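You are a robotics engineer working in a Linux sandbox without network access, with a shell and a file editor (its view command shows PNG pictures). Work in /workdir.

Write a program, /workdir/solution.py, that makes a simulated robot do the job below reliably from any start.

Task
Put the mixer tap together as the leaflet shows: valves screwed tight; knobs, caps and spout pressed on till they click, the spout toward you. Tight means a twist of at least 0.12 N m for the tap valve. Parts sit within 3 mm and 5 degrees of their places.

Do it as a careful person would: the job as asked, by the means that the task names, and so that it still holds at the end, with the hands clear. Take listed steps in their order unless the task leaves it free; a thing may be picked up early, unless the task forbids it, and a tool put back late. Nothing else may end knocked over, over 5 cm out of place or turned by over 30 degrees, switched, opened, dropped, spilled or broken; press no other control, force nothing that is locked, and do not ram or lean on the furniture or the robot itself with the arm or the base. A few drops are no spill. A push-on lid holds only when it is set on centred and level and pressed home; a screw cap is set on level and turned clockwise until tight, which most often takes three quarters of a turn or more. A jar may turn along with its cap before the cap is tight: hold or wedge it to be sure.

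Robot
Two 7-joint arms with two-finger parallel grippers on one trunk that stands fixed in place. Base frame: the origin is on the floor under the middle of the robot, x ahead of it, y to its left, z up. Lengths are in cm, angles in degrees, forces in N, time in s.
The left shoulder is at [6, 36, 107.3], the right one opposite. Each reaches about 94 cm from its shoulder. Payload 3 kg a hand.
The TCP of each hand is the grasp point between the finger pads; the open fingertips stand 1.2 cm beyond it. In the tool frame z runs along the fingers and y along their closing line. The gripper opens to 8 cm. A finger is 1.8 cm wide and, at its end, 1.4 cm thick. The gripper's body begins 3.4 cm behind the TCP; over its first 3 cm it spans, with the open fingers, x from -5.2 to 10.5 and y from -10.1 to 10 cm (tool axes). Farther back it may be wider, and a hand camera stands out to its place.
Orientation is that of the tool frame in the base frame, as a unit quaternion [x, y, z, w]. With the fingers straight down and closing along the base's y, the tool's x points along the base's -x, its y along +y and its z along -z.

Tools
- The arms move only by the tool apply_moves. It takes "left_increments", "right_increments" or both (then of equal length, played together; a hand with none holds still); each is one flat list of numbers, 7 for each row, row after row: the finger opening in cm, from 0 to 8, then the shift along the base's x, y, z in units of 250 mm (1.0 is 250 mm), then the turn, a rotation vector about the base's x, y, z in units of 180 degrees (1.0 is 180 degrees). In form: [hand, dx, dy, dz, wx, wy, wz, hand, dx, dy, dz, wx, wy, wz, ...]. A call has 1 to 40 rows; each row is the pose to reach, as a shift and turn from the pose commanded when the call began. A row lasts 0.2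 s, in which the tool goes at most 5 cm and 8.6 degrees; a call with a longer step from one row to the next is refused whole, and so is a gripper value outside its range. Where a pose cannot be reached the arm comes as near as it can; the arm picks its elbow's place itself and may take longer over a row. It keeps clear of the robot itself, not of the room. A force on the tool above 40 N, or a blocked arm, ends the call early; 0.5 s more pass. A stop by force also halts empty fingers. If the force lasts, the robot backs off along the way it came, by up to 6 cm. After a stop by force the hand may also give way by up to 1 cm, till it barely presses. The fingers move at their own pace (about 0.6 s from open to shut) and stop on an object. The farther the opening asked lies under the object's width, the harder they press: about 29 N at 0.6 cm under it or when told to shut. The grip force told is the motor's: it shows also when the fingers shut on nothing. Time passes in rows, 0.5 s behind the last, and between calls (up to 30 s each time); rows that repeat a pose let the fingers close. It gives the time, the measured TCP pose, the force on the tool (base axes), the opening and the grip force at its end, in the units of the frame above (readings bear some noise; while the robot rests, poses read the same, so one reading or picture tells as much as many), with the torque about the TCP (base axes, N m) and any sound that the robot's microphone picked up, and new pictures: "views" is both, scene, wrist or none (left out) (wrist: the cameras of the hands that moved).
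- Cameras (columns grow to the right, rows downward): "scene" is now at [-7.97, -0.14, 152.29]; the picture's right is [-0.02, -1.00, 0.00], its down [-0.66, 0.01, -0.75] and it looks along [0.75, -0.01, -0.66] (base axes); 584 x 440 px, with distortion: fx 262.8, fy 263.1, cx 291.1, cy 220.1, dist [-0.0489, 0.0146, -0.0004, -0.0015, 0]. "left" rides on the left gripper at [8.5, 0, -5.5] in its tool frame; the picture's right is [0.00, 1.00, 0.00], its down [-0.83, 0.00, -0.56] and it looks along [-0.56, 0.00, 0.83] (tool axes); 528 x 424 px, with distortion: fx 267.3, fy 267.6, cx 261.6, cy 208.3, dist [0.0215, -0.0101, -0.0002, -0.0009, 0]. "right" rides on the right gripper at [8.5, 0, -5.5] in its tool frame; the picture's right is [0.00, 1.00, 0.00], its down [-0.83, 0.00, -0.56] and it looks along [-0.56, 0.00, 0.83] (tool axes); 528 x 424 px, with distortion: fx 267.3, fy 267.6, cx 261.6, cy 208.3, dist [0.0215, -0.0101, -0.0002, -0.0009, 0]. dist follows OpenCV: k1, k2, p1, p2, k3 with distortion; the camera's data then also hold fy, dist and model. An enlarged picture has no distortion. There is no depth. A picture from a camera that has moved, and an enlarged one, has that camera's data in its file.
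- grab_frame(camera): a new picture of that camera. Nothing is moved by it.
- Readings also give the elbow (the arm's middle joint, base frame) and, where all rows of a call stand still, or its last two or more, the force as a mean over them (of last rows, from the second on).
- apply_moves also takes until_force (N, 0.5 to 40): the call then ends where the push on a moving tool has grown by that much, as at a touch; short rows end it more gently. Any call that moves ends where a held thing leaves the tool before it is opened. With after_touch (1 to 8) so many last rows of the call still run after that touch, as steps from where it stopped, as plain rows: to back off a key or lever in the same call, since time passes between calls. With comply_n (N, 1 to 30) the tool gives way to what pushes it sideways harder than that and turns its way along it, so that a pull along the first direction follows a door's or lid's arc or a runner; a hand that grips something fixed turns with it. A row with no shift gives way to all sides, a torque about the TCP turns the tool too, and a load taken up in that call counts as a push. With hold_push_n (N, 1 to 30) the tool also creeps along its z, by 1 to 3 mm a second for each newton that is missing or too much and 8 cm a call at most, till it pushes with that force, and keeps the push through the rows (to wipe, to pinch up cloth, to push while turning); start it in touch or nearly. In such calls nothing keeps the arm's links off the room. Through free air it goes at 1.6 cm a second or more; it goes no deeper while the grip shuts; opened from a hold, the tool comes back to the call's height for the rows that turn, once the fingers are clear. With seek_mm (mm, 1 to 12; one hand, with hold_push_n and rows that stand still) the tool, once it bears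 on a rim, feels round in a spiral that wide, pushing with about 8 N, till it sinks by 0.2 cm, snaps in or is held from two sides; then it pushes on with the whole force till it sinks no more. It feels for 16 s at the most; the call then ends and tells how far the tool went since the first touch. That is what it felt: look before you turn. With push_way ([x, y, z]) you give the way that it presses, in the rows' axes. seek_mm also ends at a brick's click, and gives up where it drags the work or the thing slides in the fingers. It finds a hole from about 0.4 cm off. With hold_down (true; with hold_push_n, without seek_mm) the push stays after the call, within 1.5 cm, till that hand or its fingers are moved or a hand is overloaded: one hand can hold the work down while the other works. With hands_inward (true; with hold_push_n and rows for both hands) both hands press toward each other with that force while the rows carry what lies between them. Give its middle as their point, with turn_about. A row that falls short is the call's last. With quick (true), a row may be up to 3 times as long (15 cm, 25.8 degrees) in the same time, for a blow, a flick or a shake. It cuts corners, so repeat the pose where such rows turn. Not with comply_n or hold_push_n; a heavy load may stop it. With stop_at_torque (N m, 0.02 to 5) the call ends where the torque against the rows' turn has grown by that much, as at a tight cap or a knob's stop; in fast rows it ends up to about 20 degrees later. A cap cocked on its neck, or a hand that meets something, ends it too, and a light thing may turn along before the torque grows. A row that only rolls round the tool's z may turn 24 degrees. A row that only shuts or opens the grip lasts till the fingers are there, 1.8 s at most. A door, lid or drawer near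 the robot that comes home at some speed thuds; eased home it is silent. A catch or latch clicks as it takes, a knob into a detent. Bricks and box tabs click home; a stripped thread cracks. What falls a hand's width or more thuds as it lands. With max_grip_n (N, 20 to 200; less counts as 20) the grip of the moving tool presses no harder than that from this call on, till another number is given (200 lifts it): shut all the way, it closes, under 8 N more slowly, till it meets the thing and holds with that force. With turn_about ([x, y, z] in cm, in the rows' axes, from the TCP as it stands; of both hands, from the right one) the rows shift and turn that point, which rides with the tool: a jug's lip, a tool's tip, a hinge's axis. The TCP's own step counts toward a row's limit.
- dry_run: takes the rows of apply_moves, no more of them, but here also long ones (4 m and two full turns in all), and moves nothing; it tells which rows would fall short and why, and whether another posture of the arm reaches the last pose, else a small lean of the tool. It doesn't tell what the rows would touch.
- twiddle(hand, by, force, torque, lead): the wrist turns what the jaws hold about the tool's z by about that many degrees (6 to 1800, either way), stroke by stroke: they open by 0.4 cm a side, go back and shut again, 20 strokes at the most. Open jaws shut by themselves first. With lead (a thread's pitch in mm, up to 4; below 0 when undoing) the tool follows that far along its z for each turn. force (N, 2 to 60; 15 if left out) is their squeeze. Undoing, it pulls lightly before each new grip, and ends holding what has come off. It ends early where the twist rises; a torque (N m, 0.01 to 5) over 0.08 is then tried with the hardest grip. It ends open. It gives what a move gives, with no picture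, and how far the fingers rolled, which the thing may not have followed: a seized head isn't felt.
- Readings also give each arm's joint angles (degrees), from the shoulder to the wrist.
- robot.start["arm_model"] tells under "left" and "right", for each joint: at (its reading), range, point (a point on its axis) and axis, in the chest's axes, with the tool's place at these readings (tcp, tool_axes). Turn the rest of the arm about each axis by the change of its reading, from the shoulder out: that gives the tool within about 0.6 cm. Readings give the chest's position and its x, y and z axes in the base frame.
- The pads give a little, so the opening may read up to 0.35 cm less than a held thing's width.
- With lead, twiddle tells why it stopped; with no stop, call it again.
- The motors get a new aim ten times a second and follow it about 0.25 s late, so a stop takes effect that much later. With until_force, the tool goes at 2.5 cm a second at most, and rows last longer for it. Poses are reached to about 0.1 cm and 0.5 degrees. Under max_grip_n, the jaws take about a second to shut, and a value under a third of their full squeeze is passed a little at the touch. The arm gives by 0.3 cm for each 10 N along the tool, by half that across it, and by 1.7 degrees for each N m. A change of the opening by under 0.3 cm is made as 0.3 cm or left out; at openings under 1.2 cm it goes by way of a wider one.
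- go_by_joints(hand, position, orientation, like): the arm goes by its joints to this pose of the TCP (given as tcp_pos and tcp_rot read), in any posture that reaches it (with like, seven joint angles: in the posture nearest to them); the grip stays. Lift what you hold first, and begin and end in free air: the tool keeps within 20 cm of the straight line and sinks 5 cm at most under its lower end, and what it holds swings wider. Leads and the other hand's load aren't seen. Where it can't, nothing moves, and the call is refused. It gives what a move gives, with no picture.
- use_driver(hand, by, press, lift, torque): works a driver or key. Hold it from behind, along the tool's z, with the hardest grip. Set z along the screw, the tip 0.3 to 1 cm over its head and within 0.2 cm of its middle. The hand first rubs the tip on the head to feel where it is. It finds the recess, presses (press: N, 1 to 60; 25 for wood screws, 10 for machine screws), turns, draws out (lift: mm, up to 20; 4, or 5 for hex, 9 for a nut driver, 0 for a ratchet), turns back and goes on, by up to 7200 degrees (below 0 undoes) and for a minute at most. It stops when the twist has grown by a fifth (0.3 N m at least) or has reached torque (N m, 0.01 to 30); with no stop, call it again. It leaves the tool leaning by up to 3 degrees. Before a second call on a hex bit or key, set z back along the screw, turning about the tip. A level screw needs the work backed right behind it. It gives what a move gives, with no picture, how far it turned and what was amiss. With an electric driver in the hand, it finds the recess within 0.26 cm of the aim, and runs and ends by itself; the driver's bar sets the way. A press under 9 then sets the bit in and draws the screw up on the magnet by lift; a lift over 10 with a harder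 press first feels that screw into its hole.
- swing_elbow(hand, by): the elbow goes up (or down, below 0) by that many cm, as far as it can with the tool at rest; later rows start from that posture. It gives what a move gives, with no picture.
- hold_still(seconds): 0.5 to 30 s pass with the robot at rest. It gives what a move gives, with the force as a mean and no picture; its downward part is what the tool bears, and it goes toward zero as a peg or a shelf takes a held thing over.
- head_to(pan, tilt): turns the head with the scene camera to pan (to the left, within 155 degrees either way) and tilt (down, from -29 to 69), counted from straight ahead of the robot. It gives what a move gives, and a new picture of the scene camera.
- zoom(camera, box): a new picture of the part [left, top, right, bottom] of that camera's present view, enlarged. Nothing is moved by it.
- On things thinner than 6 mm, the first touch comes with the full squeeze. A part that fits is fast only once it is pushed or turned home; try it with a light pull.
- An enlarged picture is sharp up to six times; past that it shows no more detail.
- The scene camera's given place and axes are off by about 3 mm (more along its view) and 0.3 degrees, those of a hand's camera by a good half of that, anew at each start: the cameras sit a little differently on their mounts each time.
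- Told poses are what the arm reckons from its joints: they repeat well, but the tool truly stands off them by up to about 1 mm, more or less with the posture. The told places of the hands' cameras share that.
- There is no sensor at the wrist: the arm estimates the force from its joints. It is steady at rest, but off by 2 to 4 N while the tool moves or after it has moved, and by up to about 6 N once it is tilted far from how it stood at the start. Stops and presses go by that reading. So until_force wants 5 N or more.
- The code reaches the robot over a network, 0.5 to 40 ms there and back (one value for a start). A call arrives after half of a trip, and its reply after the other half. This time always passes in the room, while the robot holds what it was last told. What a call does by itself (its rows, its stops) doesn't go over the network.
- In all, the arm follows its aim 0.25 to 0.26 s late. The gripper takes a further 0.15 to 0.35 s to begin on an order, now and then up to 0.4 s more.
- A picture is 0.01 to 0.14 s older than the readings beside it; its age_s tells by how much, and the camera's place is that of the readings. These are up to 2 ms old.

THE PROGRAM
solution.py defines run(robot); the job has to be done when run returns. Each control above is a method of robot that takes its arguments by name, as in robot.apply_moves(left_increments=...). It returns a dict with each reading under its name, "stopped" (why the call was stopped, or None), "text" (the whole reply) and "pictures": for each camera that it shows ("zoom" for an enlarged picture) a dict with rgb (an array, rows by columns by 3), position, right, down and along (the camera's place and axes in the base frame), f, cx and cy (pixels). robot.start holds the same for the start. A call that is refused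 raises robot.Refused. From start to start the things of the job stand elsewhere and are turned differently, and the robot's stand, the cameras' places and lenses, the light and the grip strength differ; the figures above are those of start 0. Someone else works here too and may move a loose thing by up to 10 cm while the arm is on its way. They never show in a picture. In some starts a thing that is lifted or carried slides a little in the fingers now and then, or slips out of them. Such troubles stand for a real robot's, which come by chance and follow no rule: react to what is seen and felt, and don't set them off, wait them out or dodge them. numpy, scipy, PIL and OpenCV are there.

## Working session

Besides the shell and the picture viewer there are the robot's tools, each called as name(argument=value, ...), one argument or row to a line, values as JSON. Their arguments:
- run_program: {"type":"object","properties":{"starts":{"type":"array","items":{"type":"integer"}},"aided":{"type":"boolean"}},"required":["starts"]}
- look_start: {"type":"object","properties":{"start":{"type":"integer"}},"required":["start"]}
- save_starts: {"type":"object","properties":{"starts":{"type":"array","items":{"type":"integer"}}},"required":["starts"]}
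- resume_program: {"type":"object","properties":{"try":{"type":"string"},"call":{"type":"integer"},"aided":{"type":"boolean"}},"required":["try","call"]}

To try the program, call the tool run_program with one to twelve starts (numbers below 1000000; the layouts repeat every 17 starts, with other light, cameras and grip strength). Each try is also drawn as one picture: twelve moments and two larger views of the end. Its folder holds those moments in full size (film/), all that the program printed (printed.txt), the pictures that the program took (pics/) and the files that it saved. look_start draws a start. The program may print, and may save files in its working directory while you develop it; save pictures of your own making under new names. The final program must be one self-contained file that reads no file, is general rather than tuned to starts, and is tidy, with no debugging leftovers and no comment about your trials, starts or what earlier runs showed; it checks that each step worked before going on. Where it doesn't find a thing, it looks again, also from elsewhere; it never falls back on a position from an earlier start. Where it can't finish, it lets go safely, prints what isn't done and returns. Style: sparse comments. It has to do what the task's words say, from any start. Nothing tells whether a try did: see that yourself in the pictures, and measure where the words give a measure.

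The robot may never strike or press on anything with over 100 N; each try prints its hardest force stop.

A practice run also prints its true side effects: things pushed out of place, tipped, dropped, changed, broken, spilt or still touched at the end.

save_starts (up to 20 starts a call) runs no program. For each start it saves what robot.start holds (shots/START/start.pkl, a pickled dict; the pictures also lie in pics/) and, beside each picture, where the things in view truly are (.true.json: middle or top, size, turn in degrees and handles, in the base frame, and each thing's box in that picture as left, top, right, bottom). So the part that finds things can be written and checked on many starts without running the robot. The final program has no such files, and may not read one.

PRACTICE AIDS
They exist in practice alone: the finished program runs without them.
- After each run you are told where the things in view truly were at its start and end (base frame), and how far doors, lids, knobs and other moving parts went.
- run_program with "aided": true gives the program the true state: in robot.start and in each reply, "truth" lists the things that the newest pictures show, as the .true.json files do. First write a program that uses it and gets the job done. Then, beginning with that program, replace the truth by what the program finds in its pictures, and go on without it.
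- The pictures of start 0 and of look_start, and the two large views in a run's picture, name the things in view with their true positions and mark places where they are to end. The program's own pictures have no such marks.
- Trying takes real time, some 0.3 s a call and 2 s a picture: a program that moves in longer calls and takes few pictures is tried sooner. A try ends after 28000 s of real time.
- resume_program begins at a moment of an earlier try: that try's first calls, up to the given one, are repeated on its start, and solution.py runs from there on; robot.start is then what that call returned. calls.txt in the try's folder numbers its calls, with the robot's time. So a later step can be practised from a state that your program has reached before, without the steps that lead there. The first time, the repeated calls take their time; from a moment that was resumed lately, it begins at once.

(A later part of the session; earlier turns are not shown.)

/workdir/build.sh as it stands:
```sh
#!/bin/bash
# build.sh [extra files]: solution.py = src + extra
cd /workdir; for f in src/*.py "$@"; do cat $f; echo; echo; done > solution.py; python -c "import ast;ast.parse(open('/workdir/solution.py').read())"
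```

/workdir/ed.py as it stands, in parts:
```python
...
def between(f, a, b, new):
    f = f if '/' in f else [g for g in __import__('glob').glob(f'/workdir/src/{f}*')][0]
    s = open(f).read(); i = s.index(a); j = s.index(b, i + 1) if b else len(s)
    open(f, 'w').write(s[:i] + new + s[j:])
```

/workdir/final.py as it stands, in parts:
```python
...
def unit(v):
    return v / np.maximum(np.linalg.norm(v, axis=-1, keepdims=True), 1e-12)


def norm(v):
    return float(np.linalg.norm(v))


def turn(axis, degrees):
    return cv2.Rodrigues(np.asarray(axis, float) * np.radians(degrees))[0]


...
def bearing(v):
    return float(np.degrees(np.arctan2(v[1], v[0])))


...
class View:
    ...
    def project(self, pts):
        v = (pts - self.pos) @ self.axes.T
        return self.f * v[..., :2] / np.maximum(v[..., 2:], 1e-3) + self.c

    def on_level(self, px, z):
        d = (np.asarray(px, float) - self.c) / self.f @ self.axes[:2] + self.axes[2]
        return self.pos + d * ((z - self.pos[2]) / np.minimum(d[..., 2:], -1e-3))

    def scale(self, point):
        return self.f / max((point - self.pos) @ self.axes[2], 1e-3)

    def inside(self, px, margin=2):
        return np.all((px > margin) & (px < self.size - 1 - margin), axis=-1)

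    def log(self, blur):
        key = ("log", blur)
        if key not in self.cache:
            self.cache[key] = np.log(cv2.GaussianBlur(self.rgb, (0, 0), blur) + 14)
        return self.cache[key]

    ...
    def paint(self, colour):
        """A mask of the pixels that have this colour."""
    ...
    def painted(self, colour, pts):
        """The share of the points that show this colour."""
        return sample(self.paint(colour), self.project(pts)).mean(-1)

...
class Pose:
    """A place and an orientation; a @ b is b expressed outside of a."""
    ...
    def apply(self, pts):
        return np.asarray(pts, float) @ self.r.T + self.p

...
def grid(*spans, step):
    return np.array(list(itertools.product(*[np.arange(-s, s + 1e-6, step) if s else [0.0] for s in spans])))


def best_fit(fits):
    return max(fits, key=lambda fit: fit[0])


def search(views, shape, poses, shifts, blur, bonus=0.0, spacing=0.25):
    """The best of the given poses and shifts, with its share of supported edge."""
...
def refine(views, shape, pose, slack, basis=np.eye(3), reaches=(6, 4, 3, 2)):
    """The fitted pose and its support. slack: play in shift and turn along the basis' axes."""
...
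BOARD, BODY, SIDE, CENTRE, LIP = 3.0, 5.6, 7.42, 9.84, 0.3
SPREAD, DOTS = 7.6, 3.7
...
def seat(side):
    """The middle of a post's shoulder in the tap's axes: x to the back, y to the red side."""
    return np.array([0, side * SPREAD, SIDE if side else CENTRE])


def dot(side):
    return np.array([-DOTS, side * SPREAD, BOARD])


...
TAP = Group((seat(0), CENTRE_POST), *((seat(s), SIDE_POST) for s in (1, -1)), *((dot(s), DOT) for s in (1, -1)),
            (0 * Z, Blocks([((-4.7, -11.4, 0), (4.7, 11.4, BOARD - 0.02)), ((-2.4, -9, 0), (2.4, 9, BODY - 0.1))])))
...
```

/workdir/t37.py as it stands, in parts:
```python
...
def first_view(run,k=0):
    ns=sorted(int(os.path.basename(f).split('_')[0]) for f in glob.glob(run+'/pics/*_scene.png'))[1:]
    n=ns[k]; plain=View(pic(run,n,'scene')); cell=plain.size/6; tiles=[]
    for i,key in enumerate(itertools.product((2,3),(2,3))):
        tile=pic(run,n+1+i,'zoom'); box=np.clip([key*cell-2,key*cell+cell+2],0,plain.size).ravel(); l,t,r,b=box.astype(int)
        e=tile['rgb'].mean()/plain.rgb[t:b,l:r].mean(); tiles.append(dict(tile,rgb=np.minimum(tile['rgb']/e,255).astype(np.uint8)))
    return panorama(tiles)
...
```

View /workdir/tmp/a.png

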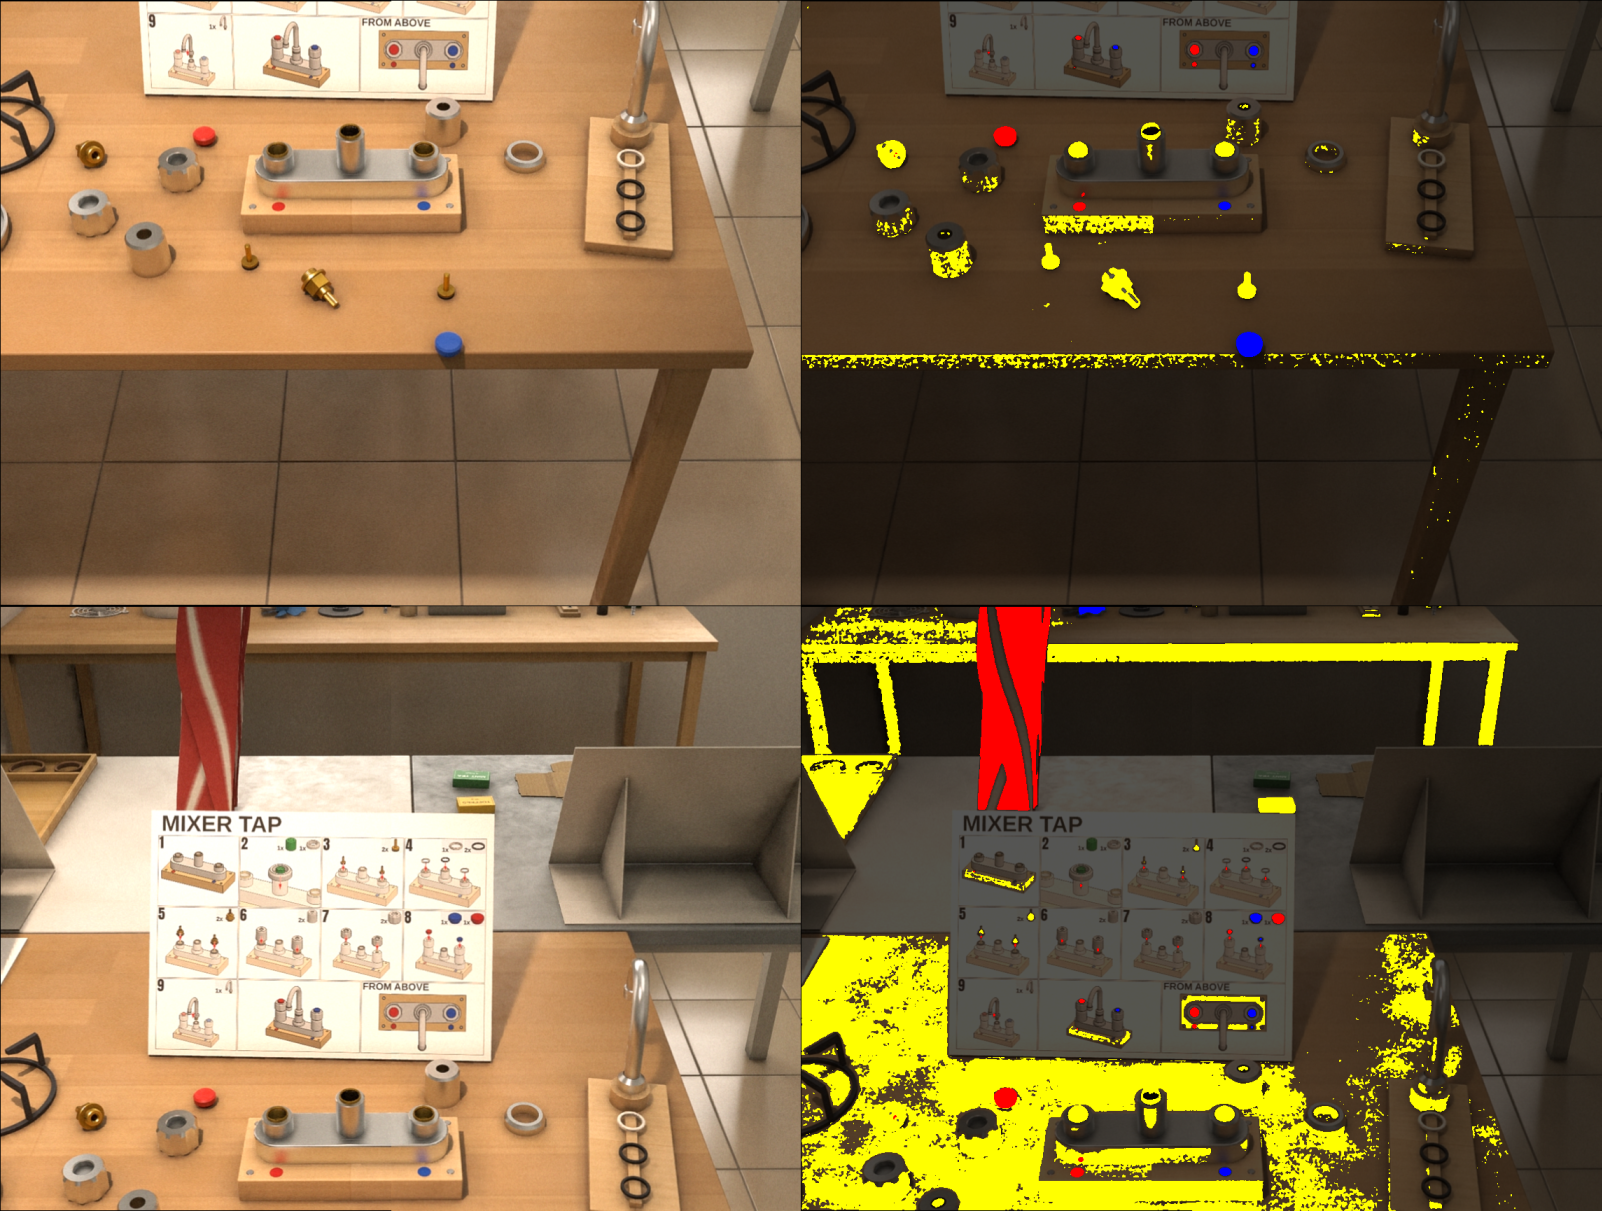

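```bash
cd /workdir && grep -n "ground" src/*.py && cat src/25_parts.py && cat src/22_fit.py
```

```text
src/10_view.py:9:    """An undistorted picture with its camera. ground: points that are mostly bare table, if such are known."""
src/10_view.py:19:        self.ground = None
src/10_view.py:72:            if self.ground is not None:
src/10_view.py:73:                px = self.project(self.ground)
src/35_room.py:95:    ground = np.dstack([np.dstack([cols, rows]) * cell + Relief.ORIGIN, np.full(rows.shape, relief.table)])
src/35_room.py:104:    px = view.project(ground)
src/35_room.py:113:    level = tap.local(ground)[..., :2]
src/35_room.py:121:        standing &= other[cells(view.on_level(view.project(ground + height * Z), relief.table))]
src/75_scout.py:25:        view.ground = tap.apply(grid(16, 30, 0, step=0.5))
# ---------------------------------------------------------------- the kit
# Heights count from a part's foot, and on the tap and the rack from the table.

BOARD, BODY, SIDE, CENTRE, LIP = 3.0, 5.6, 7.42, 9.84, 0.3
SPREAD, DOTS = 7.6, 3.7
RACK, RIDGE, SOCKET, SOCKET_FLOOR = 1.4, 2.2, 3.3, 1.2


def post(radius, height):
    return Solid((0, -height), (radius, -height, 0), (radius, -0.09), (radius - 0.09, 0), (1.1, 0),
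                 (1.1, LIP), (1.045, LIP), (0.96, 0.14), (0.96, -1.3, 0), (0, -1.3))


def seat(side):
    """The middle of a post's shoulder in the tap's axes: x to the back, y to the red side."""
    return np.array([0, side * SPREAD, SIDE if side else CENTRE])


def dot(side):
    return np.array([-DOTS, side * SPREAD, BOARD])


SIDE_POST, CENTRE_POST = post(1.6, SIDE - BODY), post(1.5, CENTRE - BODY)
DOT = Solid((0, 0), (0.65, 0, 0), (0.65, 0.02), (0, 0.02))
TAP = Group((seat(0), CENTRE_POST), *((seat(s), SIDE_POST) for s in (1, -1)), *((dot(s), DOT) for s in (1, -1)),
            (0 * Z, Blocks([((-4.7, -11.4, 0), (4.7, 11.4, BOARD - 0.02)), ((-2.4, -9, 0), (2.4, 9, BODY - 0.1))])))
SPOUT_SOCKET = Solid((0, RACK - SOCKET_FLOOR), (2.2, RACK - SOCKET_FLOOR), (2.2, SOCKET - SOCKET_FLOOR),
                     (0, SOCKET - SOCKET_FLOOR))
SPOUT_LEG = Solid((0, 0), (0.7, 0, 0), (0.9, 0.25), (0.9, 2.1, 0), (1.5, 2.1), (1.5, 3.28), (0.95, 3.75),
                  (0.89, 3.76, 0), (0.89, 10, 0), (0, 10))
SPOUT_STAND = Solid((0, RACK), (2.2, RACK), (2.2, SOCKET), (1.5, SOCKET), (1.5, 4.48), (0.95, 4.95), (0.89, 4.96, 0),
                    (0.89, 11, 0), (0, 11))


def spread(pts, count):
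    """So many of the points, each as far as can be from those before it."""
    chosen, gap = [], np.linalg.norm(pts - pts.mean(0), axis=1)
    for _ in range(count):
        chosen.append(pts[np.argmax(gap)])
        gap = np.minimum(gap, np.linalg.norm(pts - chosen[-1], axis=1))
    return np.array(chosen)


class Kind:
    """A sort of part. tips: the fingertips' height on it in a grip from above; holds: the pads' from the side."""

    def __init__(self, name, colour, tips, holds, shape):
        self.name, self.colour, self.tips, self.holds, self.shape = name, colour, tips, holds, shape
        self.skin = shape.skin()
        self.soft = colour == "black"
        self.middle = shape.middle
        self.size = np.linalg.norm(self.skin - self.middle, axis=1).max()

    def patch(self, rest):
        """Points that show the part's colour; chrome mirrors the table except where it faces up."""
        height = self.skin @ rest.r[2]
        if self.colour == "grey":
            return spread(self.skin[height > height.max() - (1.3 if self is SPOUT else 0.45)], 130)
        return spread(self.skin[self.skin[:, 2] > (0.45 if self is JUMPER else 0.15)], 130)

    def laid(self, rot):
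        """The pose in this orientation with the middle over the origin and the lowest point on the table."""
        return Pose([*-(rot @ self.middle)[:2], -(self.skin @ rot[2]).min()], rot)

    def rests(self):
        """The poses in which it can lie on a table, the most upright first."""
        if self is SPOUT:
            return [self.laid(turn(Y, 93) @ turn(Z, a)) for a in (90, -90)]
        hull = cv2.approxPolyDP(cv2.convexHull(self.shape.section().astype(np.float32)), 0.03, True)[:, 0].astype(float)
        weight = np.array([0, np.average(self.skin[:, 2], weights=np.hypot(*self.skin[:, :2].T))])
        poses = []
        for a, b in zip(hull, np.roll(hull, -1, 0)):
            along = unit(b - a)
            up = unit(weight - a - along * ((weight - a) @ along))
            if norm(b - a) > 0.55 and 0 < (weight - a) @ along < norm(b - a) and up[0] < 1e-3:
                rot = turn(Y, angle(np.array([up[0], 0, up[1]]), Z))
                poses.append(Pose([-(rot @ self.middle)[0], 0, -a @ up], rot))
        return sorted((p for p in poses if not self.two_ended or p.axis[2] > -0.5), key=lambda p: -p.axis[2])

    @property
    def two_ended(self):
        return self is INSERT or self.shape is O_RING

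    def rest_near(self, tilt):
        return min(self.rests, key=lambda rest: abs(angle(rest.axis, Z) - tilt))

    @property
    def usual_rest(self):
        return self.rest_near(108 if self is VALVE else 0)


O_RING = Solid((1.15, 0.1), (1.24, 0), (1.41, 0), (1.51, 0.1), (1.51, 0.3), (1.41, 0.4), (1.24, 0.4), (1.15, 0.3))
BUTTON = Solid((0, 0), (0.89, 0, 0), (0.97, 0.09), (0.97, 0.68, 0), (1.3, 0.68), (1.3, 1.29), (1.1, 1.5), (0, 1.5))

INSERT = Kind("flow insert", "green", 0.8, (1.5, 1.8), Solid(
    (0, 0), (0.79, 0), (0.88, 0.09), (0.88, 1.51), (0.79, 1.6), (0, 1.6)))
COLLAR = Kind("spout collar", "grey", 0.2, (0.2,), Solid(
    (1.56, 0, 0), (2.3, 0), (2.3, 0.7), (2.0, 1.3), (1.56, 1.3)))
JUMPER = Kind("washer jumper", "brass", 1.6, (0.1,), Solid(
    (0, 0), (0.79, 0, 0), (0.855, 0.065), (0.855, 0.4), (0.855, 0.65), (0.3, 0.65, 0), (0.3, 2.83), (0.23, 2.9),
    (0, 2.9)))
SEAL = Kind("valve seal", "black", 0.03, (), O_RING)
RING = Kind("spout ring", "white", 0.03, (), O_RING)
VALVE = Kind("tap valve", "brass", 3.1, (2.08,), Nut(
    2.2, 1.06, 2.3, (0, 1.5), (0.37, 1.5, 0), (0.37, 0.2), (0.55, 0), (0.82, 0), (0.92, 0.1, 0), (0.92, 0.85),
    (1.5, 0.85), (1.5, 1.06), (0.7, 1.06, 0), (0.7, 2.3), (0.7, 2.88, 0), (0.63, 2.95), (0.4, 2.95, 0),
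    (0.4, 4.4), (0.3, 4.5), (0, 4.5)))
SHROUD = Kind("valve shroud", "grey", 2.0, (0.7, 1.4), Solid(
    (1.9, 0, 0), (2.1, 0), (1.985, 3.85), (1.795, 4.2), (0.765, 4.2), (0.765, 4.1, 0), (1.8, 4.0, 0)))
KNOB = Kind("tap knob", "grey", 0.9, (0.4, 1.0), Solid(
    (0, 1.2), (0.43, 1.2, 0), (0.43, 0.15), (0.58, 0), (2.0, 0), (2.22, 0.35, 0), (2.22, 2.65, 0), (2.0, 3.1),
    (1.135, 3.1), (1.03, 3.0), (1.03, 2.5, 0), (0, 2.5)))
RED_CAP = Kind("red index cap", "red", 0.72, (0.6,), BUTTON)
BLUE_CAP = Kind("blue index cap", "blue", 0.72, (0.6,), BUTTON)
SPOUT = Kind("swan-neck spout", "grey", 12.5, (5.5,), SwanNeck(
    0.89, 10.0, 4.5, 7.7, (0, 0), (0.7, 0, 0), (0.9, 0.25), (0.9, 2.1, 0), (1.5, 2.1), (1.5, 3.28), (0.95, 3.75),
    (0, 3.75)))
CAPS = RED_CAP, BLUE_CAP
KIT = [INSERT, COLLAR, JUMPER, JUMPER, SEAL, SEAL, RING, VALVE, VALVE,
       SHROUD, SHROUD, KNOB, KNOB, RED_CAP, BLUE_CAP, SPOUT]
def outline(view, shape, pose, spacing):
    """The shape's edge points that the view can show, in the shape's axes."""
    pts, tangents = shape.edges(pose.local(view.pos), spacing)
    world = pose.apply(pts)
    shown = view.inside(view.project(world)) & ~view.blocked(world)
    return pts[shown], tangents[shown]


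def grid(*spans, step):
    return np.array(list(itertools.product(*[np.arange(-s, s + 1e-6, step) if s else [0.0] for s in spans])))


def best_fit(fits):
    return max(fits, key=lambda fit: fit[0])


def search(views, shape, poses, shifts, blur, bonus=0.0, spacing=0.25):
    """The best of the given poses and shifts, with its share of supported edge."""
    best = -1.0, poses[0]
    for pose in poses:
        total, count = np.zeros(len(shifts)), 0
        for view in views:
            pts, tangents = outline(view, shape, pose, spacing)
            if len(pts):
                total += view.support(pose.apply(pts), tangents @ pose.r.T, blur * view.scale(pose.p), shifts).sum(1)
                count += len(pts)
        total = total / max(count, 1) + bonus
        k = np.argmax(total)
        if count > 8 and total[k] > best[0]:
            best = total[k], pose + shifts[k]
    return best


def refine(views, shape, pose, slack, basis=np.eye(3), reaches=(6, 4, 3, 2)):
    """The fitted pose and its support. slack: play in shift and turn along the basis' axes."""
    def moved(x):
        return Pose(pose.p + basis @ x[:3], from_rotvec(basis @ x[3:]) @ pose.r)

    def model(pts, tangents):
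        return lambda x: (moved(x).apply(pts), tangents @ moved(x).r.T)

    x = np.zeros(6)
    for reach in reaches:
        shown = [(view, outline(view, shape, moved(x), 0.1)) for view in views]
        items = [(view, model(*edges)) for view, edges in shown if len(edges[0]) > 8]
        if not items:
            return 0.0, pose
        x = polish(items, x, slack, reach)
    return float(np.concatenate([view.support(*m(x), 1.5)[0] for view, m in items]).mean()), moved(x)
```

```bash
cd /workdir && for d in runs/059_*; do echo == $d; grep -E "DROP|RECOVERED|GIVEUP|TROUBLE" $d/notes.txt | cut -c1-170; done
```

```text
== runs/059_start0
49 TROUBLE the washer jumper is no longer where it was
84 DROP valve seal [86.351 -1.089 73.966] [85.894 -1.089 80.234]
92 GIVEUP valve seal no way
101 DROP valve seal [83.422 -5.181 73.966] [83.133 -5.349 79.997]
109 GIVEUP valve seal no way
118 DROP spout ring [84.427 -4.788 73.966] [84.243 -4.739 81.59 ]
160 TROUBLE there is no way on with the spout ring
162 TROUBLE there is no way on with the spout ring
164 TROUBLE there is no way on with the spout ring
166 TROUBLE there is no way on with the spout ring
168 TROUBLE there is no way on with the spout ring
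169 GIVEUP spout ring too many
178 DROP valve shroud [83.701  4.472 73.966] [83.136  4.472 83.786]
220 GIVEUP valve shroud no way
229 DROP valve shroud [84.2   -4.5   73.966] [83.86  -4.697 83.685]
259 RECOVERED valve shroud
268 DROP tap knob [84.14   6.663 73.966] [84.01   6.738 82.769]
283 GIVEUP tap knob no way
292 DROP tap knob [84.898  9.368 73.966] [84.659  9.304 81.16 ]
307 GIVEUP tap knob no way
316 DROP red index cap [85.81   3.053 73.966] [86.037  2.992 79.253]
329 GIVEUP red index cap no way
== runs/059_start11
79 DROP valve seal [85.907 -1.331 74.068] [85.412 -1.331 80.232]
99 TROUBLE the jaws didn't close on the valve seal
104 TROUBLE the valve seal is no longer where it was
112 GIVEUP valve seal no way
127 RECOVERED valve seal
132 DROP spout ring [85.402 -1.397 74.068] [85.048 -1.302 80.243]
210 GIVEUP spout ring no way
219 DROP valve shroud [85.494  4.149 74.068] [84.57   3.901 83.817]
239 RECOVERED valve shroud
244 DROP valve shroud [86.192  3.238 74.068] [85.652  3.093 82.458]
259 RECOVERED valve shroud
264 DROP tap knob [84.635  5.626 74.068] [84.494  5.626 82.786]
273 GIVEUP tap knob no way
282 DROP tap knob [86.096  3.616 74.068] [85.843  3.548 82.858]
295 GIVEUP tap knob no way
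304 DROP red index cap [85.584  6.966 74.068] [85.337  7.109 79.278]
320 RECOVERED red index cap
== runs/059_start16
64 DROP valve seal [83.823 -5.964 74.085] [83.542 -5.889 76.693]
87 RECOVERED valve seal
96 DROP valve seal [84.538 -4.151 74.085] [84.132 -4.151 76.678]
112 RECOVERED valve seal
117 DROP spout ring [84.347 -4.937 74.085] [84.229 -4.937 76.642]
134 RECOVERED spout ring
143 DROP valve shroud [85.649  4.181 74.085] [85.246  4.289 79.823]
158 RECOVERED valve shroud
163 DROP valve shroud [83.675  3.042 74.085] [83.01   3.426 83.955]
175 TROUBLE the jaws didn't close on the valve shroud
180 TROUBLE the valve shroud is no longer where it was
194 TROUBLE the valve shroud slipped out of the hand
201 GIVEUP valve shroud no way
210 DROP tap knob [85.172  8.333 74.085] [85.001  8.288 81.254]
221 GIVEUP tap knob no way
230 DROP tap knob [85.425  6.874 74.085] [85.282  6.836 79.749]
243 GIVEUP tap knob no way
252 DROP red index cap [86.216  7.754 74.085] [85.772  7.873 79.179]
263 GIVEUP red index cap no way
== runs/059_start2
60 DROP valve seal [86.04   5.513 74.142] [85.928  5.513 78.639]
79 RECOVERED valve seal
88 DROP valve seal [84.554 -2.977 74.142] [84.171 -2.977 77.722]
106 RECOVERED valve seal
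114 DROP spout ring [83.793 -2.924 74.142] [83.617 -2.924 77.651]
129 RECOVERED spout ring
138 DROP valve shroud [85.88   8.457 74.142] [85.506  8.357 82.383]
147 GIVEUP valve shroud no way
156 DROP valve shroud [84.797  9.943 74.142] [84.235  9.793 83.961]
165 GIVEUP valve shroud no way
174 DROP tap knob [84.451  3.187 74.142] [84.201  3.331 81.44 ]
187 GIVEUP tap knob no way
196 DROP tap knob [84.503  3.404 74.142] [84.242  3.555 81.495]
209 GIVEUP tap knob no way
218 DROP red index cap [84.443  8.979 74.142] [84.032  8.741 82.303]
232 TROUBLE the left forearm hangs too low
239 TROUBLE the hand didn't get down to the red index cap
243 TROUBLE the left forearm hangs too low
250 TROUBLE the hand didn't get down to the red index cap
254 TROUBLE the left forearm hangs too low
261 TROUBLE the hand didn't get down to the red index cap
266 TROUBLE the hand didn't get down to the red index cap
270 TROUBLE the left forearm hangs too low
271 GIVEUP red index cap the left forearm hangs too low
== runs/059_start4
73 DROP valve seal [84.733 -4.661 74.052] [84.375 -4.661 81.711]
102 RECOVERED valve seal
111 DROP valve seal [86.497 -2.203 74.052] [85.994 -2.203 80.284]
134 TROUBLE the jaws didn't close on the valve seal
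139 TROUBLE the valve seal is no longer where it was
160 RECOVERED valve seal
165 DROP spout ring [83.546 -3.334 74.052] [83.309 -3.197 81.623]
187 RECOVERED spout ring
198 DROP valve shroud [85.058  4.061 74.052] [84.707  3.966 83.804]
211 RECOVERED valve shroud
220 DROP valve shroud [86.07  -3.255 74.052] [85.679 -3.36  80.801]
239 GIVEUP valve shroud no way
248 DROP tap knob [85.825  7.632 74.052] [85.678  7.593 79.685]
259 GIVEUP tap knob no way
268 DROP tap knob [84.584  4.017 74.052] [84.344  3.879 82.805]
282 TROUBLE the tap knob slipped out of the hand
294 TROUBLE the jaws didn't close on the tap knob
302 TROUBLE the jaws didn't close on the tap knob
315 TROUBLE the tap knob slipped out of the hand
322 GIVEUP tap knob no way
332 DROP red index cap [84.77   9.069 74.052] [84.321  8.948 82.164]
350 RECOVERED red index cap
== runs/059_start6
```

```bash
cd /workdir && python - <<'EOF'
from ed import *
between('27', 'def find_tap(view):', 'def colour_fit', '''def blobs(view, colour, operation, size):
    """The largest patches of a colour, as the line of sight to each and its width, both for 1 cm of drop."""
    mask = cv2.morphologyEx(view.paint(colour).astype(np.uint8), operation, np.ones((size, size), np.uint8))
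    stats = cv2.connectedComponentsWithStats(mask)[2][1:]
    stats = stats[np.argsort(-stats[:, 4])[:20]]
    spots = view.on_level(stats[:, :2] + stats[:, 2:4] / 2, view.pos[2] - 1)
    return [(spot - view.pos, wide / view.scale(spot)) for spot, wide in zip(spots, stats[:, 2])]


def tap_guesses(view):
    """Rough poses of the tap, from pairs of brass patches as its side posts' mouths or from its two dots."""
    pairs = [(pair, seat(1) + LIP * Z, 2.0) for tidy in ((cv2.MORPH_CLOSE, 7), (cv2.MORPH_OPEN, 5))
             for pair in itertools.permutations(blobs(view, "brass", *tidy), 2)]
    pairs += [(pair, dot(1), 1.3)
              for pair in itertools.product(*(blobs(view, colour, cv2.MORPH_OPEN, 3) for colour in ("red", "blue")))]
    for ((left, wide), (right, _)), place, size in pairs:
        drop, rot = 2 * SPREAD / max(norm(left - right), 1e-6), turn(Z, bearing(left - right) - 90)
        pose = Pose(view.pos + drop * left - rot @ place, rot)
        if 45 < pose.p[2] < 105 and 0.6 < wide * drop / size < 1.6:
            yield pose


def find_tap(view):
    """The tap's pose, or None."""
    best = 0.3, None
    for pose in tap_guesses(view):
        marks = [view.painted(colour, pose.apply(dot(side) + grid(1, 1, 0, step=0.25)))
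                 for colour, side in (("red", 1), ("blue", -1))]
        if max(marks) > 0.08:
            sight = unit(pose.p - view.pos)
            poses = [pose @ Pose(0 * Z, turn(Z, a)) + d * sight for a in (-1.5, 0, 1.5) for d in (-2, 0, 2)]
            _, pose = search([view], TAP, poses, grid(0.5, 0.5, 0, step=0.1), 0.1)
            best = best_fit([best, refine([view], TAP, pose, [3, 3, 3, 0, 0, 3], reaches=(4, 3, 2))])
    return best[1]


''')
EOF
sed -n 1,48p src/27_find.py; cat ed.py
```

```text
# ---------------------------------------------------------------- finding things

def circle(radius, count=12):
    return radius * np.array([heading(a) for a in np.arange(count) * 360 / count])


def blobs(view, colour, operation, size):
    """The largest patches of a colour, as the line of sight to each and its width, both for 1 cm of drop."""
    mask = cv2.morphologyEx(view.paint(colour).astype(np.uint8), operation, np.ones((size, size), np.uint8))
    stats = cv2.connectedComponentsWithStats(mask)[2][1:]
    stats = stats[np.argsort(-stats[:, 4])[:20]]
    spots = view.on_level(stats[:, :2] + stats[:, 2:4] / 2, view.pos[2] - 1)
    return [(spot - view.pos, wide / view.scale(spot)) for spot, wide in zip(spots, stats[:, 2])]


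def tap_guesses(view):
    """Rough poses of the tap, from pairs of brass patches as its side posts' mouths or from its two dots."""
    pairs = [(pair, seat(1) + LIP * Z, 2.0) for tidy in ((cv2.MORPH_CLOSE, 7), (cv2.MORPH_OPEN, 5))
             for pair in itertools.permutations(blobs(view, "brass", *tidy), 2)]
    pairs += [(pair, dot(1), 1.3)
              for pair in itertools.product(*(blobs(view, colour, cv2.MORPH_OPEN, 3) for colour in ("red", "blue")))]
    for ((left, wide), (right, _)), place, size in pairs:
        drop, rot = 2 * SPREAD / max(norm(left - right), 1e-6), turn(Z, bearing(left - right) - 90)
        pose = Pose(view.pos + drop * left - rot @ place, rot)
        if 45 < pose.p[2] < 105 and 0.6 < wide * drop / size < 1.6:
            yield pose


def find_tap(view):
    """The tap's pose, or None."""
    best = 0.3, None
    for pose in tap_guesses(view):
        marks = [view.painted(colour, pose.apply(dot(side) + grid(1, 1, 0, step=0.25)))
                 for colour, side in (("red", 1), ("blue", -1))]
        if max(marks) > 0.08:
            sight = unit(pose.p - view.pos)
            poses = [pose @ Pose(0 * Z, turn(Z, a)) + d * sight for a in (-1.5, 0, 1.5) for d in (-2, 0, 2)]
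            _, pose = search([view], TAP, poses, grid(0.5, 0.5, 0, step=0.1), 0.1)
            best = best_fit([best, refine([view], TAP, pose, [3, 3, 3, 0, 0, 3], reaches=(4, 3, 2))])
    return best[1]


def colour_fit(view, colour, pts, shifts=np.zeros((1, 3))):
    """For each shift, a bonus for the colour being on the points and not around them."""
    inside = view.painted(colour, shifts[:, None] + pts[:45])
    if colour in ("grey", "white"):
        return 0.1 * (inside - 0.7)
    middle = pts.mean(0)
def sub(f, a, b):
    f = f if '/' in f else [g for g in __import__('glob').glob(f'/workdir/src/{f}*')][0]
    s = open(f).read()
    assert s.count(a) == 1, (f, s.count(a), a)
    open(f, 'w').write(s.replace(a, b))
def between(f, a, b, new):
    f = f if '/' in f else [g for g in __import__('glob').glob(f'/workdir/src/{f}*')][0]
    s = open(f).read(); i = s.index(a); j = s.index(b, i + 1) if b else len(s)
    open(f, 'w').write(s[:i] + new + s[j:])
```

```bash
cd /workdir && ./build.sh && cat > t39.py <<'EOF'
from t37 import *
import time,re
runs=sorted(glob.glob('runs/04[5-9]_*')+glob.glob('runs/05*_*'))
for run in runs[int(sys.argv[1])::2]:
    try: v=first_view(run,0)
    except Exception as e: print(run,'skip',type(e).__name__); continue
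    t=time.time(); n=len(list(tap_guesses(v))); p=find_tap(v)
    sup=refine([v],TAP,p,[.01,.01,.01,0,0,.01],reaches=(2,))[0] if p else 0
    img=v.log(1.0); tint=img[...,::2]-img[...,1:2]
    g=None
    if p:
        px=v.project(p.apply(grid(16,30,0,step=.5))); px=px[v.inside(px)].astype(int); g=np.median(tint[px[:,1],px[:,0]],axis=0)
    woody=(np.abs(tint-[0.22,-0.31])<[0.15,0.17]).all(2)
    print(run,n,None if not p else (p.p.round(1),round(bearing(p.r[:,0]))),round(sup,2),round(time.time()-t,1),'wood',None if g is None else g.round(2),np.median(tint[woody],axis=0).round(2),flush=True)
EOF
(timeout 500 python t39.py 0 > tmp/o0.txt & timeout 500 python t39.py 1 > tmp/o1.txt; wait); sort tmp/o0.txt tmp/o1.txt
```

```text
runs/045_start36 skip FileNotFoundError
runs/046_start34 skip FileNotFoundError
runs/046_start35 skip FileNotFoundError
runs/046_start36 skip FileNotFoundError
runs/046_start39 skip FileNotFoundError
runs/046_start40 skip FileNotFoundError
runs/046_start43 skip FileNotFoundError
runs/047_start25 82 (array([76.3, -5.2, 74.3]), 0) 0.41 2.4 wood [ 0.23 -0.38] [ 0.15 -0.27]
runs/047_start38 53 (array([76. ,  5.9, 73.8]), 0) 0.41 4.4 wood [ 0.18 -0.28] [ 0.17 -0.25]
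runs/047_start41 19 (array([76. ,  4.9, 73.9]), 0) 0.45 5.7 wood [ 0.22 -0.34] [ 0.2  -0.32]
runs/047_start44 42 (array([64.8, 21.1, 73.7]), -45) 0.47 11.6 wood [ 0.22 -0.32] [ 0.22 -0.3 ]
runs/047_start45 52 (array([75.1,  5.5, 73.5]), 0) 0.45 6.7 wood [ 0.24 -0.32] [ 0.23 -0.3 ]
runs/047_start60 49 (array([76.1, -5.3, 74.1]), 0) 0.43 5.3 wood [ 0.23 -0.31] [ 0.21 -0.28]
runs/048_start46 84 (array([75.9, 14.9, 73.9]), 0) 0.42 5.0 wood [ 0.23 -0.28] [ 0.2  -0.24]
runs/048_start47 50 (array([63.7, 20.5, 74.3]), -45) 0.44 7.9 wood [ 0.27 -0.41] [ 0.26 -0.39]
runs/048_start48 61 (array([63.9, 20.6, 73.5]), -45) 0.47 10.7 wood [ 0.26 -0.29] [ 0.26 -0.28]
runs/048_start49 56 (array([73. , 13.1, 73.8]), -45) 0.42 6.9 wood [ 0.21 -0.31] [ 0.18 -0.26]
runs/048_start58 14 (array([76.1,  4.6, 74.1]), 1) 0.42 5.4 wood [ 0.22 -0.27] [ 0.21 -0.25]
runs/048_start61 46 (array([64.8, 20.6, 75. ]), -45) 0.44 8.3 wood [ 0.21 -0.28] [ 0.22 -0.28]
runs/049_start50 194 (array([76.1, 10.1, 74.3]), 0) 0.39 5.6 wood [ 0.22 -0.32] [ 0.17 -0.23]
runs/049_start51 73 (array([76.1,  4.7, 74.2]), 0) 0.47 3.8 wood [ 0.18 -0.29] [ 0.17 -0.26]
runs/049_start52 48 (array([64.7, 20.6, 73.5]), -45) 0.49 5.2 wood [ 0.15 -0.22] [ 0.15 -0.21]
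runs/049_start53 86 (array([76.2,  9.5, 73.8]), 0) 0.43 2.3 wood [ 0.23 -0.29] [ 0.21 -0.25]
runs/049_start54 28 (array([66. , -6.4, 72.5]), -90) 0.45 2.8 wood [ 0.22 -0.3 ] [ 0.21 -0.28]
runs/049_start56 83 (array([76.5,  4.9, 74.3]), 0) 0.45 3.9 wood [ 0.24 -0.33] [ 0.21 -0.29]
runs/050_start62 52 (array([75.9,  4.9, 74.7]), 0) 0.41 3.7 wood [ 0.21 -0.28] [ 0.2  -0.26]
runs/050_start63 58 (array([76. , 15.3, 74.2]), 0) 0.43 3.1 wood [ 0.2  -0.28] [ 0.19 -0.26]
runs/050_start64 36 (array([64.5, 20.3, 73.7]), -45) 0.47 5.5 wood [ 0.23 -0.34] [ 0.24 -0.35]
runs/050_start65 54 (array([65.2, 21.2, 73. ]), -45) 0.48 6.2 wood [ 0.18 -0.22] [ 0.18 -0.22]
runs/050_start66 99 (array([71.8, 13.6, 74.2]), -45) 0.42 6.2 wood [ 0.19 -0.34] [ 0.16 -0.28]
runs/050_start67 184 (array([75.5, 10.4, 73.9]), 0) 0.4 4.7 wood [ 0.21 -0.3 ] [ 0.17 -0.23]
runs/051_start62 53 (array([75.8,  4.9, 74.7]), 0) 0.42 4.3 wood [ 0.21 -0.28] [ 0.2  -0.26]
runs/051_start63 68 (array([76. , 15.3, 74.2]), 0) 0.43 3.7 wood [ 0.2  -0.28] [ 0.19 -0.26]
runs/051_start64 36 (array([64.4, 20.2, 73.8]), -45) 0.47 6.7 wood [ 0.23 -0.34] [ 0.24 -0.34]
runs/051_start65 46 (array([64.8, 21. , 73.5]), -45) 0.48 5.5 wood [ 0.18 -0.22] [ 0.18 -0.22]
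runs/051_start66 105 (array([71.8, 13.6, 74.3]), -45) 0.42 6.6 wood [ 0.19 -0.34] [ 0.16 -0.28]
runs/051_start67 167 (array([75.4, 10.4, 74. ]), 0) 0.39 4.8 wood [ 0.21 -0.3 ] [ 0.17 -0.23]
runs/052_start68 49 (array([75.8,  5.3, 74.2]), 0) 0.43 3.4 wood [ 0.14 -0.25] [ 0.14 -0.25]
runs/052_start69 35 (array([64.1, 21. , 74. ]), -45) 0.47 5.3 wood [ 0.24 -0.28] [ 0.24 -0.29]
runs/052_start70 73 (array([76.5,  9.9, 73.6]), 0) 0.45 3.8 wood [ 0.25 -0.31] [ 0.21 -0.26]
runs/052_start71 76 (array([65.2, -6.1, 73.7]), -90) 0.46 3.3 wood [ 0.24 -0.33] [ 0.23 -0.32]
runs/052_start72 46 (array([76.5,  5.4, 74.3]), 0) 0.41 4.5 wood [ 0.15 -0.29] [ 0.14 -0.27]
runs/052_start73 72 (array([75.5,  5.3, 74.6]), 1) 0.41 5.0 wood [ 0.21 -0.31] [ 0.19 -0.28]
runs/053_start102 70 (array([76. ,  5.3, 73.7]), 1) 0.39 4.0 wood [ 0.19 -0.29] [ 0.15 -0.25]
runs/053_start103 46 (array([64. , 20.8, 74.1]), -45) 0.47 5.5 wood [ 0.21 -0.27] [ 0.22 -0.27]
runs/053_start104 44 (array([76.2, 10. , 74.4]), 0) 0.43 3.0 wood [ 0.22 -0.26] [ 0.22 -0.25]
runs/053_start105 32 (array([65. , -5.8, 74.8]), -90) 0.46 3.4 wood [ 0.2  -0.23] [ 0.2  -0.23]
runs/053_start106 99 (array([75.7,  5.1, 73.3]), 0) 0.38 4.5 wood [ 0.2  -0.26] [ 0.16 -0.22]
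runs/053_start107 58 (array([76.5,  4.8, 73.9]), 0) 0.43 5.2 wood [ 0.24 -0.29] [ 0.22 -0.25]
runs/054_start108 96 (array([76.3,  5.2, 74.3]), 0) 0.41 4.0 wood [ 0.2  -0.29] [ 0.17 -0.26]
runs/054_start109 14 (array([76.8,  4.9, 74.2]), 0) 0.46 5.0 wood [ 0.16 -0.25] [ 0.16 -0.25]
runs/054_start110 75 (array([76.4, -5. , 74.1]), 0) 0.44 3.8 wood [ 0.2  -0.24] [ 0.18 -0.21]
runs/054_start111 37 (array([75.9, -4.4, 74. ]), 0) 0.42 4.1 wood [ 0.24 -0.32] [ 0.23 -0.3 ]
runs/054_start112 44 (array([63.9, 20.8, 73.4]), -45) 0.48 9.6 wood [ 0.28 -0.35] [ 0.27 -0.33]
runs/054_start113 156 (array([75.6,  4.7, 73.5]), 0) 0.41 5.1 wood [ 0.26 -0.35] [ 0.21 -0.26]
runs/055_start108 skip IndexError
runs/056_start113 167 (array([75.6,  4.7, 73.5]), 0) 0.42 6.4 wood [ 0.26 -0.35] [ 0.21 -0.26]
runs/057_start114 35 (array([75.5, 14.8, 74. ]), 0) 0.42 4.8 wood [ 0.14 -0.24] [ 0.13 -0.23]
runs/057_start115 39 (array([64.5, 21.1, 73.9]), -45) 0.47 6.2 wood [ 0.27 -0.38] [ 0.26 -0.35]
runs/057_start116 47 (array([63.6, 21. , 73.8]), -45) 0.46 8.3 wood [ 0.22 -0.28] [ 0.22 -0.27]
runs/057_start117 59 (array([71.4, 13.6, 73.4]), -45) 0.47 5.3 wood [ 0.17 -0.29] [ 0.17 -0.28]
runs/057_start118 50 (array([76.4,  9.8, 74. ]), -1) 0.41 5.8 wood [ 0.21 -0.29] [ 0.2  -0.25]
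runs/057_start130 53 (array([75.7,  4.4, 73.4]), 0) 0.41 3.9 wood [ 0.18 -0.22] [ 0.18 -0.21]
runs/058_start119 208 (array([76.1,  4.8, 73.7]), 0) 0.42 4.6 wood [ 0.23 -0.31] [ 0.17 -0.21]
runs/058_start120 51 (array([64.8, 19.7, 73.8]), -45) 0.49 4.8 wood [ 0.21 -0.3 ] [ 0.21 -0.29]
runs/058_start121 63 (array([75.5, 10.1, 73.9]), 0) 0.41 4.3 wood [ 0.22 -0.24] [ 0.21 -0.21]
runs/058_start122 27 (array([65.6, -6.1, 73.1]), -90) 0.42 4.1 wood [ 0.17 -0.29] [ 0.16 -0.28]
runs/058_start123 199 (array([75.5,  5.2, 73.4]), -1) 0.4 7.5 wood [ 0.22 -0.3 ] [ 0.17 -0.23]
runs/058_start125 128 (array([75.3,  4.4, 74.2]), 0) 0.47 4.4 wood [ 0.26 -0.38] [ 0.23 -0.31]
runs/059_start0 174 (array([76.3,  5.5, 73.5]), 0) 0.45 4.9 wood [ 0.22 -0.31] [ 0.17 -0.24]
runs/059_start11 228 (array([76.3,  5.5, 74.9]), 0) 0.41 5.8 wood [ 0.23 -0.32] [ 0.19 -0.24]
runs/059_start16 41 (array([76.5,  9.9, 73.1]), 0) 0.45 4.0 wood [ 0.22 -0.32] [ 0.21 -0.28]
runs/059_start2 250 (array([75.3, 10.5, 73.7]), 0) 0.4 6.6 wood [ 0.24 -0.35] [ 0.19 -0.25]
runs/059_start4 67 (array([76.2,  4.4, 73.4]), 0) 0.41 4.9 wood [ 0.18 -0.25] [ 0.17 -0.23]
runs/059_start6 164 (array([76.2,  4.8, 73.4]), 0) 0.44 4.6 wood [ 0.31 -0.41] [ 0.27 -0.33]
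```

```bash
cd /workdir && python mkfinal.py && wc -l final.py && rm -rf tmp/src_060 && cp -r src tmp/src_060 && cp final.py tmp/final_060.py && diff tmp/final_057.py final.py
```

```text
undefined: []
never used: ['run']
attrs never read: []
unused in edges {'eye', 'spacing'}
long: []
2645 lines; suspicious: []
2644 final.py
591a592,613
> def blobs(view, colour, operation, size):
>     """The largest patches of a colour, as the line of sight to each and its width, both for 1 cm of drop."""
>     mask = cv2.morphologyEx(view.paint(colour).astype(np.uint8), operation, np.ones((size, size), np.uint8))
>     stats = cv2.connectedComponentsWithStats(mask)[2][1:]
>     stats = stats[np.argsort(-stats[:, 4])[:20]]
>     spots = view.on_level(stats[:, :2] + stats[:, 2:4] / 2, view.pos[2] - 1)
>     return [(spot - view.pos, wide / view.scale(spot)) for spot, wide in zip(spots, stats[:, 2])]
> 
> 
> def tap_guesses(view):
>     """Rough poses of the tap, from pairs of brass patches as its side posts' mouths or from its two dots."""
>     pairs = [(pair, seat(1) + LIP * Z, 2.0) for tidy in ((cv2.MORPH_CLOSE, 7), (cv2.MORPH_OPEN, 5))
>              for pair in itertools.permutations(blobs(view, "brass", *tidy), 2)]
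>     pairs += [(pair, dot(1), 1.3)
>               for pair in itertools.product(*(blobs(view, colour, cv2.MORPH_OPEN, 3) for colour in ("red", "blue")))]
>     for ((left, wide), (right, _)), place, size in pairs:
>         drop, rot = 2 * SPREAD / max(norm(left - right), 1e-6), turn(Z, bearing(left - right) - 90)
>         pose = Pose(view.pos + drop * left - rot @ place, rot)
>         if 45 < pose.p[2] < 105 and 0.6 < wide * drop / size < 1.6:
>             yield pose
> 
> 
593,597c615
<     """The tap's pose from the brass mouths of its side posts and the dots beside them, or None."""
<     mask = cv2.morphologyEx(view.paint("brass").astype(np.uint8), cv2.MORPH_CLOSE, np.ones((7, 7), np.uint8))
<     _, _, stats, _ = cv2.connectedComponentsWithStats(mask)
<     stats = stats[1:][np.argsort(-stats[1:, 4])[:20]]
<     mouths = view.on_level(stats[:, :2] + stats[:, 2:4] / 2, view.pos[2] - 1) - view.pos
---
>     """The tap's pose, or None."""
599,603c617
<     for (left, wide), (right, _) in itertools.permutations(zip(mouths, stats[:, 2]), 2):
<         drop = 2 * SPREAD / max(norm(left - right), 1e-6)
<         pose = Pose(view.pos + drop * (left + right) / 2 - (SIDE + LIP) * Z, turn(Z, bearing(left - right) - 90))
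<         if not 45 < pose.p[2] < 105 or not 1.2 < wide / view.scale(view.pos + drop * left) < 3.2:
<             continue
---
>     for pose in tap_guesses(view):
1683c1697
<         kind, pose = self.kind, self.thing.pose
---
>         kind, pose, ring = self.kind, self.thing.pose, self.kind.shape is O_RING
1686c1700
<         lowest, highest = (kind.tips, max(kind.tips, height - 0.6)) if upright(pose) else (0.15, 0.3)
---
>         lowest, on_end, level = kind.tips if upright(pose) else 0.15, abs(pose.axis[2]) > 0.94, abs(pose.axis[2]) < 0.1
1689c1703
<             askew = 90 if abs(pose.axis[2]) > 0.94 else angle(heading(way + 90), pose.axis * [1, 1, 0])
---
>             askew = 90 if on_end else angle(heading(way + 90), pose.axis * [1, 1, 0])
1690a1705,1706
>             highest = height - 0.6 if on_end else 0.3 if not level else 0.7 * height if askew < 15 else height / 2 - 0.4
>             highest = max(highest, lowest)
1693c1709,1710
<             ahead *= 0.45 if abs(tilt) < 15 or ahead * tilt < 0 else 0.15
---
>             ahead *= 0.45 if (abs(tilt) < 15 or ahead * tilt < 0) and not ring else 0.15
>             roll *= not ring
1747c1764
<         if cheapest(ways).cost > 14 and self.kind not in (SEAL, RING, SPOUT):
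---
>         if cheapest(ways).cost > (60 if self.kind.shape is O_RING else 14) and self.kind is not SPOUT:
2124c2141,2143
<         least, most = (1.19, 3.1) if kind.soft else (1.6, 5) if grip.rough else (grip.width - 0.55, grip.width + 0.5)
---
>         least, most = (1.19, 3.1) if kind.soft else (grip.width - 0.55, grip.width + 0.5)
>         if grip.rough:
>             least, most = 1.6 if kind is SPOUT else 0.4, 5.4
```

```bash
cd /workdir && cp final.py solution.py && python -c "import solution"
```

```text
(no output)
```

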